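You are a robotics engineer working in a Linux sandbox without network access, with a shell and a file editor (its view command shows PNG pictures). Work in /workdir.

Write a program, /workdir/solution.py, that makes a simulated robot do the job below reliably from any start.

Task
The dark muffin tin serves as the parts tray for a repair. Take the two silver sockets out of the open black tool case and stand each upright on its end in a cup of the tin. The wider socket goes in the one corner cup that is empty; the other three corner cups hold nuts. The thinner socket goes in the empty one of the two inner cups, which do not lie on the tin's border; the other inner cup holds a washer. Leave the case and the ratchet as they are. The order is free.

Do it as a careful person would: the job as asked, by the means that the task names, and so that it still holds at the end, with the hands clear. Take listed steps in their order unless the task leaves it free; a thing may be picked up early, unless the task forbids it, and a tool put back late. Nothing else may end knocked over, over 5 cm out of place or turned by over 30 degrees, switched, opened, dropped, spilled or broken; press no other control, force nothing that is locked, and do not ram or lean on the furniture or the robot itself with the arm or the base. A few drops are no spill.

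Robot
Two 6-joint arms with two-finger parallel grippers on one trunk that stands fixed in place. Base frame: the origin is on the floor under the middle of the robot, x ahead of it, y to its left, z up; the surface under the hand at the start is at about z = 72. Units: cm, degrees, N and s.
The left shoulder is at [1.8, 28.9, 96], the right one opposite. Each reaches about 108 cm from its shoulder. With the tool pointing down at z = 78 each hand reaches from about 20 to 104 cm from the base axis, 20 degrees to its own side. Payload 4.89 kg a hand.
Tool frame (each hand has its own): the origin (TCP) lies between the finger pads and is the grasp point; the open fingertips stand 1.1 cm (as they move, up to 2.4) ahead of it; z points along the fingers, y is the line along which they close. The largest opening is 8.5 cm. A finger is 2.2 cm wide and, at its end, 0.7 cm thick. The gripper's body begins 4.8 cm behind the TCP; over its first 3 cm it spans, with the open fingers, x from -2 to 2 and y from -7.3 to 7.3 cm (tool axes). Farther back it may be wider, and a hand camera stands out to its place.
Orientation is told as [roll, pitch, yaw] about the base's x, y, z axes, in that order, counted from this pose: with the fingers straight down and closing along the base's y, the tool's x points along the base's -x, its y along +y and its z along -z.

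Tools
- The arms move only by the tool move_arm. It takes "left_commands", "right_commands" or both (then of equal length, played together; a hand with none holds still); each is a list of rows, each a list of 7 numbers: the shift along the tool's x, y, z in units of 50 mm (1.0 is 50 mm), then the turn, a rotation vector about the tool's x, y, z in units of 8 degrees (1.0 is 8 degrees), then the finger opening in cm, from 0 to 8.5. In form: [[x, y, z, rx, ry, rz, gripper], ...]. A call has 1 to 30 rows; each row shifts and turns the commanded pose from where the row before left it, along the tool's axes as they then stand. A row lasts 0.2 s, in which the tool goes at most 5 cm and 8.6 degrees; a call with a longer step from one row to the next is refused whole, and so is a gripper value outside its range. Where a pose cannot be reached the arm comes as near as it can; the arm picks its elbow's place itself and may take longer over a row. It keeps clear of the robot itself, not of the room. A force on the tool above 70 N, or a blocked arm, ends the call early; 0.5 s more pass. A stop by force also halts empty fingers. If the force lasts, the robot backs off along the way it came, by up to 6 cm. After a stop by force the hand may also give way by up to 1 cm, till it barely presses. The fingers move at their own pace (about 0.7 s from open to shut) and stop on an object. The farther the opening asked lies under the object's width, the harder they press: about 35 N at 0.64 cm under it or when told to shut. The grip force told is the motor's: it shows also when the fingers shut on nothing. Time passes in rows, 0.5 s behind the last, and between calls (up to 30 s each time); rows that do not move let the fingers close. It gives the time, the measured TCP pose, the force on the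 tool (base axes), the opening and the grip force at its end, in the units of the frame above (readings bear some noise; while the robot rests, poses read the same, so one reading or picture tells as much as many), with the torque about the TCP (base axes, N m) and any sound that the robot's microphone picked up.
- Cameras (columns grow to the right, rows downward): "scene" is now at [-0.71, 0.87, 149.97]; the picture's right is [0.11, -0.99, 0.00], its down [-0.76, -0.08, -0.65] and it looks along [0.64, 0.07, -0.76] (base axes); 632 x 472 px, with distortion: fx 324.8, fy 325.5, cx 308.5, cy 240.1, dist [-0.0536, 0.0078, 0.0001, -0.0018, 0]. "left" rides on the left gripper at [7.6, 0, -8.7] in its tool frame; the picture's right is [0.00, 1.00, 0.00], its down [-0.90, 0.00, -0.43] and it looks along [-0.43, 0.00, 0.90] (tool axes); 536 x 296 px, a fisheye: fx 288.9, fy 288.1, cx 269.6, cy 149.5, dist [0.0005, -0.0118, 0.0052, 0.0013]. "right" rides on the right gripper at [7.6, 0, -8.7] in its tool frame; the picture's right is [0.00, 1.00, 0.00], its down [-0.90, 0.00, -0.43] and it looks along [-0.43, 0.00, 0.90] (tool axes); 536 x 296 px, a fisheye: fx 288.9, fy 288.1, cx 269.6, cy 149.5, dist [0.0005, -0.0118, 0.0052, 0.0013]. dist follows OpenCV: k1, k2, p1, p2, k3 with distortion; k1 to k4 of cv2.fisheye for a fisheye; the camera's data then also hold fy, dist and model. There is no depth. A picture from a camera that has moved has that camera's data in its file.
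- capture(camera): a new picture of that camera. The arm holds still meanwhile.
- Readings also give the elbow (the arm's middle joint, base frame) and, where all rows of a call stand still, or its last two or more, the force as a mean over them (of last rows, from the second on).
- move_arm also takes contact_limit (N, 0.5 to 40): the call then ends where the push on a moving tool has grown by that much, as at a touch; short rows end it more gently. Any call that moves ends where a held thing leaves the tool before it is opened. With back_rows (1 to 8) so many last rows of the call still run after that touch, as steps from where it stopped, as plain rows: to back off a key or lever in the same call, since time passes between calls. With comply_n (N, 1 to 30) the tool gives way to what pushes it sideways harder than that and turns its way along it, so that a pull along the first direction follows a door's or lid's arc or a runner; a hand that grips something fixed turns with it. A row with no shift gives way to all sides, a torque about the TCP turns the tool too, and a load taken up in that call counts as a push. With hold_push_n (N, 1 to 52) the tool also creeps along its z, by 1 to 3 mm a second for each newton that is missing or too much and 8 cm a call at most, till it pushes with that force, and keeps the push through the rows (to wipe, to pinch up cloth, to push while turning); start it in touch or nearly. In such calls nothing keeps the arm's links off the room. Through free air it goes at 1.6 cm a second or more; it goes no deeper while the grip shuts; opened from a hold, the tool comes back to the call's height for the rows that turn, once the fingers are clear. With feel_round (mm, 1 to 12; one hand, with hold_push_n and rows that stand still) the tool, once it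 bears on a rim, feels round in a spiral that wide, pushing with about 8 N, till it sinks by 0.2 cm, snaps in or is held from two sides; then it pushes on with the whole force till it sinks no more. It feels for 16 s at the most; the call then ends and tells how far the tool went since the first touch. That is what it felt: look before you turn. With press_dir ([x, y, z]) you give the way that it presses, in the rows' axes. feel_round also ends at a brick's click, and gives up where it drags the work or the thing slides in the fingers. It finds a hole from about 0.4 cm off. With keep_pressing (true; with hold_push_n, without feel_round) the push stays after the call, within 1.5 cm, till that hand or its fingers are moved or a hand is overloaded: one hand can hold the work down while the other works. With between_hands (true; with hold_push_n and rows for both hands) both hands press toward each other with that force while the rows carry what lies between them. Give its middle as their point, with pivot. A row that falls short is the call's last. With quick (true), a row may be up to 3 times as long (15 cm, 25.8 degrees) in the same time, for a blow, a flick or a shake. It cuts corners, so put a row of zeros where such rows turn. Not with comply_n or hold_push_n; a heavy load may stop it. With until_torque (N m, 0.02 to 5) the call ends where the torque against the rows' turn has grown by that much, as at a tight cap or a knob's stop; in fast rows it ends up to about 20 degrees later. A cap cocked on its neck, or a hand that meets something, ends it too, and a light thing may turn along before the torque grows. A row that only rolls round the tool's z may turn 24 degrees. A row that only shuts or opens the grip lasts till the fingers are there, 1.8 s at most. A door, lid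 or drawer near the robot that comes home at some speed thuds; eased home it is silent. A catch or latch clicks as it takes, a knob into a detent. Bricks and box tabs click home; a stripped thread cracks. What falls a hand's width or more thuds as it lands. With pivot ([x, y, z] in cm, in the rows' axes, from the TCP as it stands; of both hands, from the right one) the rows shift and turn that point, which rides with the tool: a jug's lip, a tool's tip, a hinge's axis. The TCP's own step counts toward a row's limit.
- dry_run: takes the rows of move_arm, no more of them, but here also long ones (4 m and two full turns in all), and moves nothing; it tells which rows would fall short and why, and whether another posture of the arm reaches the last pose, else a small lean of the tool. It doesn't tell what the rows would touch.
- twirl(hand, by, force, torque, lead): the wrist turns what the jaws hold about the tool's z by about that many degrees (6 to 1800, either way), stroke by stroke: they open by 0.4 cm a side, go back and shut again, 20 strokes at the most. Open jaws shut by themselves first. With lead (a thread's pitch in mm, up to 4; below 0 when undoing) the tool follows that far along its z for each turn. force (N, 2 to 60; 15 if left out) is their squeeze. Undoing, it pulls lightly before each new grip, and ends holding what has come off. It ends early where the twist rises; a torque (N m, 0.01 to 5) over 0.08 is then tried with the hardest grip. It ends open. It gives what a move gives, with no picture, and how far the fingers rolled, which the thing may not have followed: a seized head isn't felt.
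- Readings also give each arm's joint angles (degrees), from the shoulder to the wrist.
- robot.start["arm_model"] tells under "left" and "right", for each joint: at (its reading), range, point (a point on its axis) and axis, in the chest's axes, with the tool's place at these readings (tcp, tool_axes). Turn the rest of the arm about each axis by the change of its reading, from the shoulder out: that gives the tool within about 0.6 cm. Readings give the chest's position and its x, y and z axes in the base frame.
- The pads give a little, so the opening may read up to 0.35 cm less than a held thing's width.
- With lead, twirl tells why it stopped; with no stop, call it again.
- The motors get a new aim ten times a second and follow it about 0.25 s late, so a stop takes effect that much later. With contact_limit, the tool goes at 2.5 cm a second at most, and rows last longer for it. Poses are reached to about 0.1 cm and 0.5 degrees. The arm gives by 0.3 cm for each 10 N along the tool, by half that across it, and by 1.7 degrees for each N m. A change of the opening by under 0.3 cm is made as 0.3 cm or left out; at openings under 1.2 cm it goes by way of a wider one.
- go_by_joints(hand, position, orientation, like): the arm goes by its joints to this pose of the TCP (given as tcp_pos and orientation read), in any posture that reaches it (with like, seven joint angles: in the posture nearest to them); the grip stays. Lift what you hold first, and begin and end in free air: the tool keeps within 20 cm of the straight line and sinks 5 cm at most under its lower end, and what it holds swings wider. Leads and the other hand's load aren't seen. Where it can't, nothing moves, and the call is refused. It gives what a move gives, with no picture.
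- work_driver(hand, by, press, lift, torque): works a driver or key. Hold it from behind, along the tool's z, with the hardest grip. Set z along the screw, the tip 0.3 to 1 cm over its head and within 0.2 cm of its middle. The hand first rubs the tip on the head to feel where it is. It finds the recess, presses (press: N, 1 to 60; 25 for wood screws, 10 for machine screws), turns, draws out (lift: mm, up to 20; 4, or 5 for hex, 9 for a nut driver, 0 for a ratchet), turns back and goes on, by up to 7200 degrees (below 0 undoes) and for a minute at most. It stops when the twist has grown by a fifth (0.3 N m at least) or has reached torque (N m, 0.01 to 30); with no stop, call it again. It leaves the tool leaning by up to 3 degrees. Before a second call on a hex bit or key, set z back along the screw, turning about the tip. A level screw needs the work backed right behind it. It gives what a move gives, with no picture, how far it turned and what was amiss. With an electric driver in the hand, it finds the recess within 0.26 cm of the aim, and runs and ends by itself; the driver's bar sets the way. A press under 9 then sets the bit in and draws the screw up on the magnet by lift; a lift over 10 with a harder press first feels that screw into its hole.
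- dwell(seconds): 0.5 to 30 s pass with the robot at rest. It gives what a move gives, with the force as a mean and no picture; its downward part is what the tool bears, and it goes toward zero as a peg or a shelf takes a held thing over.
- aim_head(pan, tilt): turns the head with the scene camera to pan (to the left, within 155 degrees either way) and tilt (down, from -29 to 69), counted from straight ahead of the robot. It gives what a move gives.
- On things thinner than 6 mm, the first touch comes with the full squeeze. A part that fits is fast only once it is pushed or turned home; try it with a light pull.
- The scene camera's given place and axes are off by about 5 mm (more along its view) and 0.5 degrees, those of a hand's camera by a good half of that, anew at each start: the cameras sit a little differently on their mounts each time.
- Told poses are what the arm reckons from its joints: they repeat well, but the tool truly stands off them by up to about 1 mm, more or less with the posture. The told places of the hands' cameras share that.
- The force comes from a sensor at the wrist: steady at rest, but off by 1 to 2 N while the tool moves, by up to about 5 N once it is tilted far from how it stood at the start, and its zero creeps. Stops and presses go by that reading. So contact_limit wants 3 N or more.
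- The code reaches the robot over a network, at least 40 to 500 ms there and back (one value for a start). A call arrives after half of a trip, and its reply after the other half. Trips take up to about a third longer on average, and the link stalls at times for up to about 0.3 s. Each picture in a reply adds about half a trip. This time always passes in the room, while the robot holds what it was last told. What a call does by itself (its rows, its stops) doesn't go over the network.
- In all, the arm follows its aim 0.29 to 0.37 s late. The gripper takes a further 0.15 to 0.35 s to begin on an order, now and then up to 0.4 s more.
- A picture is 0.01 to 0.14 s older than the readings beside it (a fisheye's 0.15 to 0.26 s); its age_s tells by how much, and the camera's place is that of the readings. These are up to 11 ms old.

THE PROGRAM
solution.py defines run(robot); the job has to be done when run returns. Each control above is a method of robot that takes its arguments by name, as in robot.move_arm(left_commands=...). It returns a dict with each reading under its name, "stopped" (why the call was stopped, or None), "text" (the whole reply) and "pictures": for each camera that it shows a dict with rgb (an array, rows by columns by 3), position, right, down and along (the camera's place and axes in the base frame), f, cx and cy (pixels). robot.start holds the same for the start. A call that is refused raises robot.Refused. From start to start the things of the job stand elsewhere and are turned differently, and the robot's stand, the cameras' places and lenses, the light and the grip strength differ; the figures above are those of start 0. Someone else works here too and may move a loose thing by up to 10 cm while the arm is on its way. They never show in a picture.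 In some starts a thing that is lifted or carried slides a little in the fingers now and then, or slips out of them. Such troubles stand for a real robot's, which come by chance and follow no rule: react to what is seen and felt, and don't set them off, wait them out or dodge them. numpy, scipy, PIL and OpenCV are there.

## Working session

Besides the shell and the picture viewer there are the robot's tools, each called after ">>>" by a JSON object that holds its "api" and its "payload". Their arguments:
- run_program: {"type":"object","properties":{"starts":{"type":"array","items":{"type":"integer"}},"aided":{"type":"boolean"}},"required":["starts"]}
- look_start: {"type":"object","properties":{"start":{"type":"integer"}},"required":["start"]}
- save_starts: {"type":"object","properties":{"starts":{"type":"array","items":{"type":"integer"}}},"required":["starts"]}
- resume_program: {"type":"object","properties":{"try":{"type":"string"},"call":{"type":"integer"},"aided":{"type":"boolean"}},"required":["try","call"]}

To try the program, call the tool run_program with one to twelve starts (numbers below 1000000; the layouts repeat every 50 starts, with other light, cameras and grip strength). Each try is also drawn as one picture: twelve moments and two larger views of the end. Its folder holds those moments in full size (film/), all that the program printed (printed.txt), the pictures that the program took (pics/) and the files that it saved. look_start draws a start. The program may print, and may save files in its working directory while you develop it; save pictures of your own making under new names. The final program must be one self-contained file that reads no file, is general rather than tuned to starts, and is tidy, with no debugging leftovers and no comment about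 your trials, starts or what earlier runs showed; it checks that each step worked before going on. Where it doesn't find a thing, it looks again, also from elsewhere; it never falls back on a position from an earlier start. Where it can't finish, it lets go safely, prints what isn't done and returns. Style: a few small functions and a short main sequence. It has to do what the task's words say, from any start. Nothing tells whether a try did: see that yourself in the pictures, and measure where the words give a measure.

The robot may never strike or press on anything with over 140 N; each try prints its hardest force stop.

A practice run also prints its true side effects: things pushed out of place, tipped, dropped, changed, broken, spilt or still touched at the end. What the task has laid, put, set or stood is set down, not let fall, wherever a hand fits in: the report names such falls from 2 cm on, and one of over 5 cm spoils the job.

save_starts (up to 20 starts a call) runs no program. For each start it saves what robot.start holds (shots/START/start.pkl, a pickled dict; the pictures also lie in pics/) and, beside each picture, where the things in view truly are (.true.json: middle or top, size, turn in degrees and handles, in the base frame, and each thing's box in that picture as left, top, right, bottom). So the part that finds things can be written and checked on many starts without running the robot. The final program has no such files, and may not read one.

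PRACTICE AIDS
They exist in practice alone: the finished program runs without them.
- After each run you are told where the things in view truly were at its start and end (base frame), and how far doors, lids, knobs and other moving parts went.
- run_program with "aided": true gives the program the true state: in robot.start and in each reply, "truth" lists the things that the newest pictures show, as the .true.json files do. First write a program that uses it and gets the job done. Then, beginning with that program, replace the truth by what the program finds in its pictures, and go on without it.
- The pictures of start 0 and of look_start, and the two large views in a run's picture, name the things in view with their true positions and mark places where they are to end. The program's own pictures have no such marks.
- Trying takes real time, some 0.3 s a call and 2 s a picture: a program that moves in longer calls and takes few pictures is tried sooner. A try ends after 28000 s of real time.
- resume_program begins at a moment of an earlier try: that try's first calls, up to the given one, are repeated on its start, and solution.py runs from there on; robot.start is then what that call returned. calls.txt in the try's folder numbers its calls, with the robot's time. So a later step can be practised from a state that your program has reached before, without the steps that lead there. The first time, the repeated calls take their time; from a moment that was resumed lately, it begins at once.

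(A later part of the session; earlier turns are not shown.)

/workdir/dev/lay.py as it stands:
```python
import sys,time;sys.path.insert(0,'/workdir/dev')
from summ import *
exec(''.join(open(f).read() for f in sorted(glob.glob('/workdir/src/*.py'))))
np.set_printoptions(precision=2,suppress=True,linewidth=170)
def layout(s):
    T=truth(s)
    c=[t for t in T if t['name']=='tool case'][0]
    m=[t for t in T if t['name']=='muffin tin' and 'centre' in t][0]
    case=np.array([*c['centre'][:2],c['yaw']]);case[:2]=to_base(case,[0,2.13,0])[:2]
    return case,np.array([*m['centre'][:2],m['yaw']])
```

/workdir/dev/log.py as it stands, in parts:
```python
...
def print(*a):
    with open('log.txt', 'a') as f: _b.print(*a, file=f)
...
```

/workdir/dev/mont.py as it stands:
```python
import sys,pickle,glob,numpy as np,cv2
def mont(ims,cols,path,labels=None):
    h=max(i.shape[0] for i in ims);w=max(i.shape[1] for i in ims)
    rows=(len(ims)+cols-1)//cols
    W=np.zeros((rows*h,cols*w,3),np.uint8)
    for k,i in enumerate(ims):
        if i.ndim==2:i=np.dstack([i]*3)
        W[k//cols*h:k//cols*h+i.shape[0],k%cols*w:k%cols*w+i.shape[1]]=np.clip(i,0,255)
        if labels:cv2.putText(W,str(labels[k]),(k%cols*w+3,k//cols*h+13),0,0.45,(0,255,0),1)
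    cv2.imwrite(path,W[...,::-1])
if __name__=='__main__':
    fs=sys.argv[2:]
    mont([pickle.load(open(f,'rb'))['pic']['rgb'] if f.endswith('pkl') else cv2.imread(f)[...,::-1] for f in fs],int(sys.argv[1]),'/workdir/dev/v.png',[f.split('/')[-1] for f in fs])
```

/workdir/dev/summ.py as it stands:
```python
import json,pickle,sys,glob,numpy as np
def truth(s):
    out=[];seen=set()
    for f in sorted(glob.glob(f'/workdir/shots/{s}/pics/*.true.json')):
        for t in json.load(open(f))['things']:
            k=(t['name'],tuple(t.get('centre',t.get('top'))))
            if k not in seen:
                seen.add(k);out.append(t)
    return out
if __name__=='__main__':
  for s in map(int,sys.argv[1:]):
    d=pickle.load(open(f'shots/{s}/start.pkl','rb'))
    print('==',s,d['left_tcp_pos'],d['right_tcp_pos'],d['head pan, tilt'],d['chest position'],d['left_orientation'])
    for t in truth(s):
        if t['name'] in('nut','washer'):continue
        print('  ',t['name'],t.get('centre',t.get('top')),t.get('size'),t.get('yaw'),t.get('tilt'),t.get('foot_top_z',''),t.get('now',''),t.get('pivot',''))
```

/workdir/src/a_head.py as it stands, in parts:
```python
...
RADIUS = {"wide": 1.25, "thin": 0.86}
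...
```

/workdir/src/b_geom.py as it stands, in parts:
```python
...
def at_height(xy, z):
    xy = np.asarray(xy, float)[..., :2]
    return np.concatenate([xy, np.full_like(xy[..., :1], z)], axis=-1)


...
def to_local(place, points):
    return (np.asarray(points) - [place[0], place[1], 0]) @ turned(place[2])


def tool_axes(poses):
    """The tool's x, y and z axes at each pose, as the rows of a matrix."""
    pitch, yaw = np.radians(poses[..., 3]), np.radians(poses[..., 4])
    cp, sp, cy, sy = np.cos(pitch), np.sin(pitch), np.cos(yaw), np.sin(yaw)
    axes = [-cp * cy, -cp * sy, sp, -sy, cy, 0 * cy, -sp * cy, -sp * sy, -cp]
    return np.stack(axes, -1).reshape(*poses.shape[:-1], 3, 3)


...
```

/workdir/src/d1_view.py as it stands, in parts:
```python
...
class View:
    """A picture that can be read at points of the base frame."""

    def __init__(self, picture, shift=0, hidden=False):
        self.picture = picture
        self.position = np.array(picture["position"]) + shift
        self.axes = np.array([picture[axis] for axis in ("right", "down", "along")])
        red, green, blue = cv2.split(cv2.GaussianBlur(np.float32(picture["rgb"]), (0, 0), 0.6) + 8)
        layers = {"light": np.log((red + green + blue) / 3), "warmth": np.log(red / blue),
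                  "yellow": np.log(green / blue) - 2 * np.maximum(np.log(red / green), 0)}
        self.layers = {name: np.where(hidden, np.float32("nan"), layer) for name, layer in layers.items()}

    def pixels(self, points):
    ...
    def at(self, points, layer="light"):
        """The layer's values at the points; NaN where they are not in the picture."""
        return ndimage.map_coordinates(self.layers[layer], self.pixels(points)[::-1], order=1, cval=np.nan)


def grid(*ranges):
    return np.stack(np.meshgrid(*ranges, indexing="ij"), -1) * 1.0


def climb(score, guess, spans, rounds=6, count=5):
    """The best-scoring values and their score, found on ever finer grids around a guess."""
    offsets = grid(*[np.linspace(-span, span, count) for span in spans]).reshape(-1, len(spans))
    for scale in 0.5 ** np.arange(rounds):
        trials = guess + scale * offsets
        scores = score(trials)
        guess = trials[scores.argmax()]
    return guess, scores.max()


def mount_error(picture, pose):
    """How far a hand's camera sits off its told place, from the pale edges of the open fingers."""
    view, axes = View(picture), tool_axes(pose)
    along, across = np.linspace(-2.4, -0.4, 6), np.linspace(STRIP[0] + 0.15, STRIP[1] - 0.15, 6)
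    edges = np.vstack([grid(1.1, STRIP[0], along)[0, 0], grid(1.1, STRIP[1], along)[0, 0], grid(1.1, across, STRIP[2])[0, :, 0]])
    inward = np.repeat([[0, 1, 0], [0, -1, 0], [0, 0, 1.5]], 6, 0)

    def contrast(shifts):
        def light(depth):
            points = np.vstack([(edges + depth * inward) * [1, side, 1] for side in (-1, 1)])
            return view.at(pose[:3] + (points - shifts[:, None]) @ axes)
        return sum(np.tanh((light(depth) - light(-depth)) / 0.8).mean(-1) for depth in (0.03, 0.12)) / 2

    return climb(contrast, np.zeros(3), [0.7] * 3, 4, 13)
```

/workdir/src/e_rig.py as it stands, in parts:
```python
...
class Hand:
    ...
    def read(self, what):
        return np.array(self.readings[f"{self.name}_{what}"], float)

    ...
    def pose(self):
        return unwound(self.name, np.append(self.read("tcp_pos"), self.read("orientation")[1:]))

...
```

```bash
cd /workdir && ls runs/004_start2 runs/005_start0 runs/005_start0/pics | head -90; cat > dev/data.py <<'E'
exec(open('/workdir/dev/lay.py').read())
import os
def caps(pat):
    for f in sorted(glob.glob('/workdir/runs/'+pat)):
        d=pickle.load(open(f,'rb'));d['file']=f[14:];d['run']=os.path.dirname(f)
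        h=d['cam']
        if h!='scene':
            d['pose']=np.array([*d['now'][h+'_tcp_pos'],*d['now'][h+'_orientation'][1:]]);d['gap']=d['now'][h+'_finger_gap']
        yield d
def sockets(d):
    return {('wide' if min(t['size'])>2.1 else 'thin'):t for t in d['truth'] or [] if t['name']=='socket'}
def mount(d):
    if d['cam']=='scene':return np.zeros(3)
    f=d['run']+f'/mount_{d["cam"]}.npy'
    if not os.path.exists(f):
        e=next(caps(d['run'][14:]+f'/cap_*_{d["cam"]}_survey.pkl'))
        np.save(f,mount_error(e['pic'],e['pose'])[0])
    return np.load(f)@tool_axes(d['pose'])
E
cat > dev/t2.py <<'E'
exec(open('dev/data.py').read())
STRIP=[4.37,5.0,-2.65]
A=np.radians(np.arange(0,360,15));U=np.stack([np.cos(A),np.sin(A),0*A],-1)
R=[]
for d in caps('00[456]*/cap_*.pkl'):
    if not d['tag'].startswith(('look','after')):continue
    n=d['tag'][-4:];t=sockets(d).get(n)
    if not t or 20<t['tilt']<160:continue
    c=np.array(t['centre'])+[0,0,1.3];r=RADIUS[n];row=[]
    for sh in (0,mount(d)):
        v=View(d['pic'],sh)
        def sc(xy):
            p=at_height(xy,c[2])[:,None]
            return (np.tanh(v.at(p+.76*r*U)-v.at(p+.5*r*U))+np.tanh(v.at(p+.88*r*U)-v.at(p+1.14*r*U))).mean(-1)/2
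        xy,s=climb(lambda q:np.nan_to_num(sc(q)),c[:2],[1,1],4,15)
        e=to_local([*c[:2],d['pose'][4]],[*xy,0]);row+=[e[0],e[1],s]
    print(d['file'],d['pose'][3],np.array(row));R.append(row)
R=np.array(R);R=R[R[:,2]>.5];np.set_printoptions(precision=3);print(R.mean(0),R.std(0))
E
python3 dev/t2.py
```

```text
runs/004_start2:
calls.txt
cap_000_scene_survey.pkl
cap_001_left_survey.pkl
cap_002_right_survey.pkl
cap_003_right_hoverwide.pkl
cap_004_right_liftwide.pkl
cap_005_right_overwide.pkl
cap_006_right_nearwide.pkl
cap_007_right_afterwide.pkl
cap_008_right_hoverwide.pkl
cap_009_right_liftwide.pkl
cap_010_right_overwide.pkl
cap_011_right_nearwide.pkl
cap_012_right_afterwide.pkl
cap_013_right_hoverthin.pkl
cap_014_right_liftthin.pkl
cap_015_right_overthin.pkl
cap_016_right_nearthin.pkl
cap_017_right_afterthin.pkl
cap_018_scene_end.pkl
film
film.png
pics
printed.txt
solution.py

runs/005_start0:
calls.txt
cap_000_scene_survey.pkl
cap_001_left_survey.pkl
cap_002_right_survey.pkl
cap_003_left_lookwide.pkl
cap_004_left_overwide.pkl
cap_005_left_setback.pkl
cap_006_scene_survey.pkl
cap_007_left_survey.pkl
cap_008_right_survey.pkl
cap_009_right_lookwide.pkl
cap_010_right_overwide.pkl
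cap_011_right_setback.pkl
cap_012_scene_survey.pkl
cap_013_left_survey.pkl
cap_014_right_survey.pkl
cap_015_left_lookthin.pkl
cap_016_left_overthin.pkl
cap_017_left_afterthin.pkl
cap_018_scene_survey.pkl
cap_019_left_survey.pkl
cap_020_right_survey.pkl
film
film.png
log.txt
pics
printed.txt
solution.py

runs/005_start0/pics:
000_left.json
000_left.png
000_right.json
000_right.png
000_scene.json
000_scene.png
005_scene.json
005_scene.png
006_left.json
006_left.png
007_right.json
007_right.png
011_left.json
011_left.png
019_left.json
019_left.png
020_left.json
020_left.png
027_scene.json
027_scene.png
028_left.json
028_left.png
029_right.json
029_right.png
033_right.json
033_right.png
041_right.json
041_right.png
042_right.json
042_right.png
048_scene.json
048_scene.png
004_start15/cap_007_left_afterwide.pkl 24.9 [1.88 1.87 0.   1.88 1.87 0.  ]
004_start15/cap_012_right_afterthin.pkl 29.9 [-0.07 -0.01  0.66 -0.13 -0.06  0.67]
004_start2/cap_007_right_afterwide.pkl 45.2 [ 0.14  0.15  0.97 -0.01 -0.02  0.97]
004_start2/cap_012_right_afterwide.pkl 14.8 [-0.38  0.19  0.54 -0.51  0.02  0.53]
004_start2/cap_017_right_afterthin.pkl -4.5 [ 0.07  0.23  0.83 -0.06  0.06  0.84]
004_start32/cap_007_left_afterwide.pkl 20.3 [-0.37  0.11  0.12 -0.47 -0.11  0.13]
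004_start32/cap_012_right_afterwide.pkl 15.0 [-0.48 -0.26  0.54 -0.54  0.01  0.54]
004_start32/cap_017_left_afterthin.pkl 20.1 [ 0.15  0.52  0.13 -0.42  0.11  0.14]
004_start32/cap_022_right_afterthin.pkl 9.9 [-0.59 -0.19  0.3  -0.66  0.08  0.32]
005_start0/cap_003_left_lookwide.pkl -14.9 [0.2  0.03 0.96 0.02 0.01 0.96]
005_start0/cap_009_right_lookwide.pkl -14.7 [-0.02 -0.13  0.94 -0.14  0.01  0.94]
005_start0/cap_015_left_lookthin.pkl 24.9 [ 0.05  0.04  0.88  0.04 -0.05  0.88]
005_start0/cap_017_left_afterthin.pkl 25.0 [ 0.02  0.06  0.76 -0.05 -0.02  0.75]
005_start11/cap_003_right_lookwide.pkl 50.2 [-0.38 -0.36  0.96 -0.08 -0.08  0.96]
005_start11/cap_005_right_afterwide.pkl 50.2 [-0.36 -0.38  0.96 -0.09 -0.11  0.95]
005_start11/cap_006_right_lookwide.pkl 15.0 [-0.09 -0.45  0.94 -0.04 -0.05  0.94]
005_start11/cap_008_right_afterwide.pkl 15.0 [-0.03 -0.53  0.83  0.01 -0.13  0.83]
005_start11/cap_009_right_lookthin.pkl -4.9 [ 0.05 -0.22  0.9   0.13 -0.1   0.89]
005_start11/cap_011_right_afterthin.pkl -4.9 [-0.03 -0.18  0.89  0.03 -0.06  0.88]
005_start17/cap_003_left_lookwide.pkl 25.2 [ 0.23  0.13  0.97  0.02 -0.02  0.97]
005_start17/cap_005_left_afterwide.pkl 24.8 [0.32 0.19 0.81 0.1  0.06 0.81]
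005_start17/cap_006_left_lookthin.pkl -5.0 [0.28 0.19 0.91 0.03 0.07 0.9 ]
005_start17/cap_008_left_afterthin.pkl -4.9 [0.28 0.23 0.83 0.05 0.12 0.83]
005_start24/cap_003_right_lookwide.pkl 19.9 [-0.43 -0.17  0.95 -0.12 -0.11  0.95]
005_start24/cap_008_left_lookwide.pkl 15.0 [ 0.49  0.08  0.94 -0.07  0.06  0.94]
005_start24/cap_010_left_afterwide.pkl 14.7 [ 0.49  0.06  0.96 -0.07  0.06  0.96]
005_start24/cap_011_right_lookwide.pkl -14.8 [-0.36 -0.1   0.94 -0.06 -0.01  0.94]
005_start24/cap_013_right_afterwide.pkl -14.8 [-0.43 -0.18  0.92 -0.09 -0.12  0.92]
005_start24/cap_014_left_lookthin.pkl 20.2 [ 0.49  0.11  0.9  -0.06  0.09  0.9 ]
005_start24/cap_016_left_afterthin.pkl 19.9 [ 0.44  0.03  0.93 -0.13  0.01  0.92]
005_start24/cap_017_right_lookthin.pkl -19.9 [-0.41 -0.17  0.88 -0.07 -0.09  0.88]
005_start24/cap_019_right_afterthin.pkl -20.3 [-0.39 -0.2   0.78 -0.03 -0.12  0.77]
005_start28/cap_003_left_lookwide.pkl 50.0 [ 0.26  0.06  0.95 -0.03 -0.02  0.95]
005_start28/cap_005_left_afterwide.pkl 49.9 [ 0.28 -0.05  0.89 -0.01 -0.14  0.88]
005_start28/cap_006_right_lookwide.pkl -4.9 [ 0.1   0.17  0.96 -0.07  0.08  0.96]
005_start28/cap_012_right_lookwide.pkl 15.0 [0.19 0.13 0.96 0.05 0.08 0.96]
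005_start28/cap_014_right_afterwide.pkl 15.0 [ 0.11  0.06  0.83 -0.02  0.    0.83]
005_start28/cap_015_right_lookthin.pkl -10.0 [ 0.11  0.21  0.89 -0.06  0.1   0.89]
005_start28/cap_017_right_afterthin.pkl -10.1 [ 0.18  0.1   0.86 -0.01  0.01  0.86]
005_start4/cap_003_left_lookwide.pkl 25.0 [-0.13 -0.03  0.98 -0.04 -0.01  0.98]
005_start4/cap_005_left_afterwide.pkl 25.2 [-0.18  0.05  0.96 -0.09 -0.    0.96]
005_start4/cap_006_right_lookwide.pkl 15.1 [ 0.08 -0.3   0.94 -0.15 -0.05  0.94]
005_start4/cap_008_right_afterwide.pkl 14.9 [ 0.08 -0.3   0.85 -0.14 -0.03  0.85]
005_start4/cap_009_right_lookthin.pkl 20.2 [ 0.1  -0.25  0.94 -0.1   0.    0.94]
005_start4/cap_011_right_afterthin.pkl 20.2 [ 0.04 -0.29  0.79 -0.18 -0.04  0.8 ]
006_start0/cap_003_left_lookwide.pkl -14.8 [ 0.21  0.04  0.96  0.02 -0.01  0.96]
006_start0/cap_005_left_afterwide.pkl -15.1 [ 0.17  0.1   0.87  0.06 -0.    0.87]
006_start0/cap_006_left_lookthin.pkl 25.1 [ 0.01  0.04  0.88 -0.01 -0.04  0.88]
006_start0/cap_011_left_lookthin.pkl 25.2 [ 0.1  -0.01  0.93 -0.02  0.01  0.92]
006_start0/cap_013_left_afterthin.pkl 24.8 [ 0.09  0.01  0.76  0.   -0.06  0.75]
006_start14/cap_003_left_lookwide.pkl 14.9 [ 0.19 -0.24  0.96 -0.04 -0.04  0.96]
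006_start14/cap_005_left_afterwide.pkl 15.2 [ 0.16 -0.17  0.83 -0.07  0.04  0.83]
006_start14/cap_006_left_lookthin.pkl -15.0 [ 0.15 -0.34  0.82 -0.11 -0.12  0.82]
006_start14/cap_008_left_afterthin.pkl -14.9 [ 0.24 -0.29  0.82 -0.   -0.05  0.82]
006_start23/cap_003_left_lookwide.pkl 24.9 [-0.05  0.28  0.97  0.04  0.    0.97]
006_start23/cap_005_left_afterwide.pkl 25.0 [0.12 0.25 0.85 0.16 0.01 0.85]
006_start23/cap_006_right_lookthin.pkl 15.0 [-0.27 -0.11  0.96 -0.11 -0.02  0.96]
006_start23/cap_008_right_afterthin.pkl 14.9 [-0.25 -0.14  0.77 -0.09 -0.02  0.77]
006_start27/cap_003_left_lookwide.pkl 20.2 [-0.05 -0.13  0.97  0.09 -0.06  0.97]
006_start27/cap_005_left_afterwide.pkl 19.9 [ 0.1  -0.08  0.85  0.25 -0.    0.85]
006_start27/cap_006_left_lookthin.pkl 24.7 [-0.08 -0.11  0.95  0.06 -0.03  0.95]
006_start27/cap_008_left_afterthin.pkl 25.2 [-0.1  -0.08  0.82  0.04 -0.03  0.82]
006_start28/cap_003_left_lookwide.pkl 50.2 [ 0.25  0.08  0.95 -0.02  0.03  0.95]
006_start28/cap_008_right_lookwide.pkl 45.3 [ 0.11  0.12  0.97 -0.    0.13  0.97]
006_start28/cap_010_right_afterwide.pkl 45.1 [0.21 0.15 0.99 0.06 0.07 0.98]
006_start28/cap_011_right_lookwide.pkl 9.8 [0.24 0.11 0.98 0.05 0.05 0.98]
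006_start28/cap_013_right_afterwide.pkl 9.9 [ 0.14 -0.02  0.85 -0.05 -0.08  0.85]
006_start28/cap_014_right_lookthin.pkl -9.9 [ 0.05  0.14  0.9  -0.14 -0.    0.89]
006_start28/cap_016_right_afterthin.pkl -9.8 [ 0.14  0.09  0.86 -0.08 -0.05  0.86]
006_start9/cap_003_left_lookwide.pkl 24.9 [-0.06 -0.26  0.98 -0.01 -0.09  0.98]
006_start9/cap_005_left_afterwide.pkl 25.1 [ 0.02 -0.24  0.97  0.05 -0.05  0.97]
006_start9/cap_006_right_lookwide.pkl 15.1 [-0.07  0.26  0.95 -0.05  0.03  0.95]
006_start9/cap_008_right_afterwide.pkl 15.0 [-0.13  0.13  0.84 -0.11 -0.1   0.84]
006_start9/cap_009_right_lookthin.pkl 19.9 [-0.04  0.19  0.96 -0.03 -0.03  0.96]
006_start9/cap_011_right_afterthin.pkl 19.9 [-0.04  0.24  0.8  -0.03  0.03  0.8 ]
[ 0.035 -0.029  0.888 -0.04  -0.015  0.887] [0.228 0.192 0.091 0.112 0.061 0.091]
```

```bash
cd /workdir && python3 - <<'E'
s=open('src/d1_view.py').read()
a=s.index('def mount_error')
s=s[:a]+'''def contrast(bright, dark, scale):
    """From -1 to 1, how far the first values exceed the second; 0 where either is unseen."""
    return np.nan_to_num(np.tanh((bright - dark) / scale))


def mount_error(picture, pose):
    """How far a hand's camera sits off its told place, from the pale edges of the open fingers."""
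    view, axes = View(picture), tool_axes(pose)
    edges = np.vstack([grid(1.1, (4.37, 5.0), np.linspace(-2.4, -0.4, 6)), grid(1.1, np.linspace(4.5, 4.85, 6), -2.67)])
    inward = np.repeat([[0, 1, 0], [0, -1, 0], [0, 0, 1.5]], 6, 0)

    def light(shifts, depth):
        points = np.vstack([(edges + depth * inward) * [1, side, 1] for side in (-1, 1)])
        return view.at(pose[:3] + (points - shifts[:, None]) @ axes)

    def fit(shifts):
        return sum(contrast(light(shifts, depth), light(shifts, -depth), 0.8).mean(-1) for depth in (0.03, 0.12))

    shift, quality = climb(fit, np.zeros(3), [0.8, 0.6, 1.1], 5, 13)
    return shift if quality > 0.9 else np.zeros(3)


def hand_view(picture, pose, gap, error):
    """A hand camera's view with its place corrected and the fingers blanked out."""
    axes, half, tip = tool_axes(pose), gap / 2, 2.55 - 1.3 * (gap / 8.5) ** 3
    view = View(picture, error @ axes)
    pad = np.vstack([grid((-1.3, 1.2), (half - 0.1, half + 1), tip), grid((-1.3, 1.2), (half - 0.1, half + 1.8), -4)])
    links = grid((-2, 2), (half - 0.3, half + 4.6), (-2.6, -8))
    hidden = np.zeros(picture["rgb"].shape[:2], np.uint8)
    for part, side in product((pad, links), (-1, 1)):
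        corners = np.int32(np.stack(view.pixels(pose[:3] + part * [1, side, 1] @ axes), -1))
        cv2.fillConvexPoly(hidden, cv2.convexHull(corners), 1)
    for layer in view.layers.values():
        layer[hidden > 0] = np.nan
    return view
'''
s=s.replace("shift=0, hidden=False","shift=0").replace('''        layers = {"light": np.log((red + green + blue) / 3), "warmth": np.log(red / blue),
                  "yellow": np.log(green / blue) - 2 * np.maximum(np.log(red / green), 0)}
        self.layers = {name: np.where(hidden, np.float32("nan"), layer) for name, layer in layers.items()}
''','''        light, warmth = np.log((red + green + blue) / 3), np.log(red / blue)
        self.layers = {"light": light,
                       "black": np.clip(np.minimum(0.5 - warmth, 4.7 - light) / 0.25, -1, 1),
                       "yellow": np.clip(np.log(green / blue) - 3 * np.abs(np.log(red / green)), 0, 1)}
''').replace('''    return np.stack(np.meshgrid(*ranges, indexing="ij"), -1) * 1.0''','''    """All combinations of the ranges' values, one to a row."""
    return np.stack(np.meshgrid(*ranges, indexing="ij"), -1).reshape(-1, len(ranges)) * 1.0''').replace(" for span in spans]).reshape(-1, len(spans))"," for span in spans])")
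open('src/d1_view.py','w').write(s)
E
cat >> dev/data.py <<'E'
def view(d):
    if d['cam']=='scene':return View(d['pic'])
    return hand_view(d['pic'],d['pose'],d['gap'],tool_axes(d['pose'])@mount(d))
from mont import mont
E
rm runs/*/mount_*.npy
cat > dev/t2.py <<'E'
exec(open('dev/data.py').read())
ims=[]
for p in ('006_start28/cap_00[0-3]*','005_start24/cap_00[1-2]*','006_start27/cap_007*'):
  for d in caps(p):
    v=view(d)
    ims+=[x[-350:][:296] for x in [d['pic']['rgb'],np.nan_to_num(100+100*v.layers['black'],nan=255),np.nan_to_num(400*v.layers['yellow'],nan=60)]]
mont(ims,3,'dev/v.png')
E
python3 dev/t2.py
```

```text
Traceback (most recent call last):
  File "/workdir/dev/t2.py", line 5, in <module>
    v=view(d)
  File "<string>", line 21, in view
  File "<string>", line 18, in mount
ValueError: matmul: Input operand 0 does not have enough dimensions (has 0, gufunc core with signature (n?,k),(k,m?)->(n?,m?) requires 1)
```

View /workdir/dev/v.png

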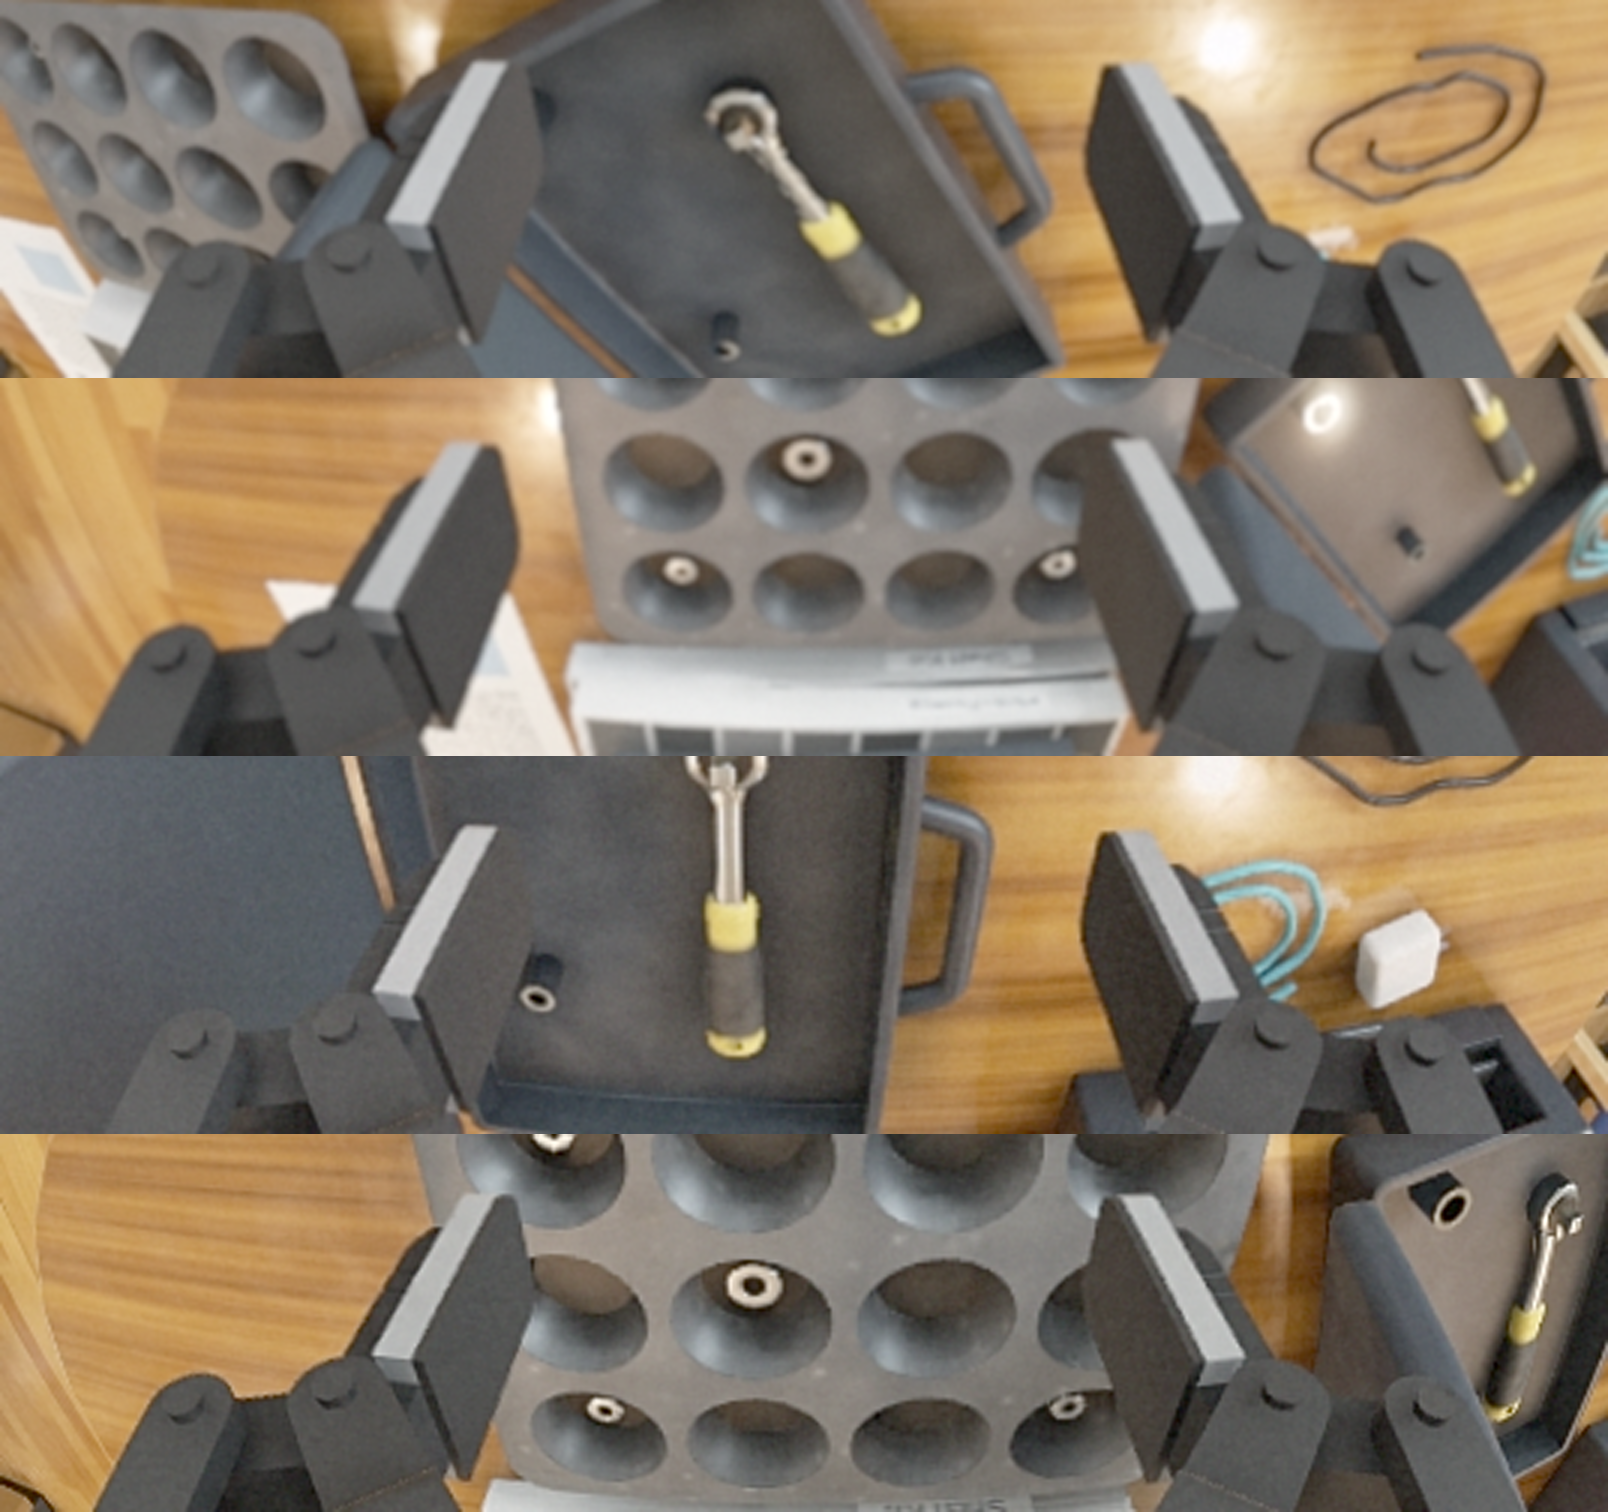

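```bash
cd /workdir && sed -i "s/e\['pose'\])\[0\])/e['pose']))/" dev/data.py && rm -f runs/*/mount_*.npy && python3 dev/t2.py
```

```text
(no output)
```

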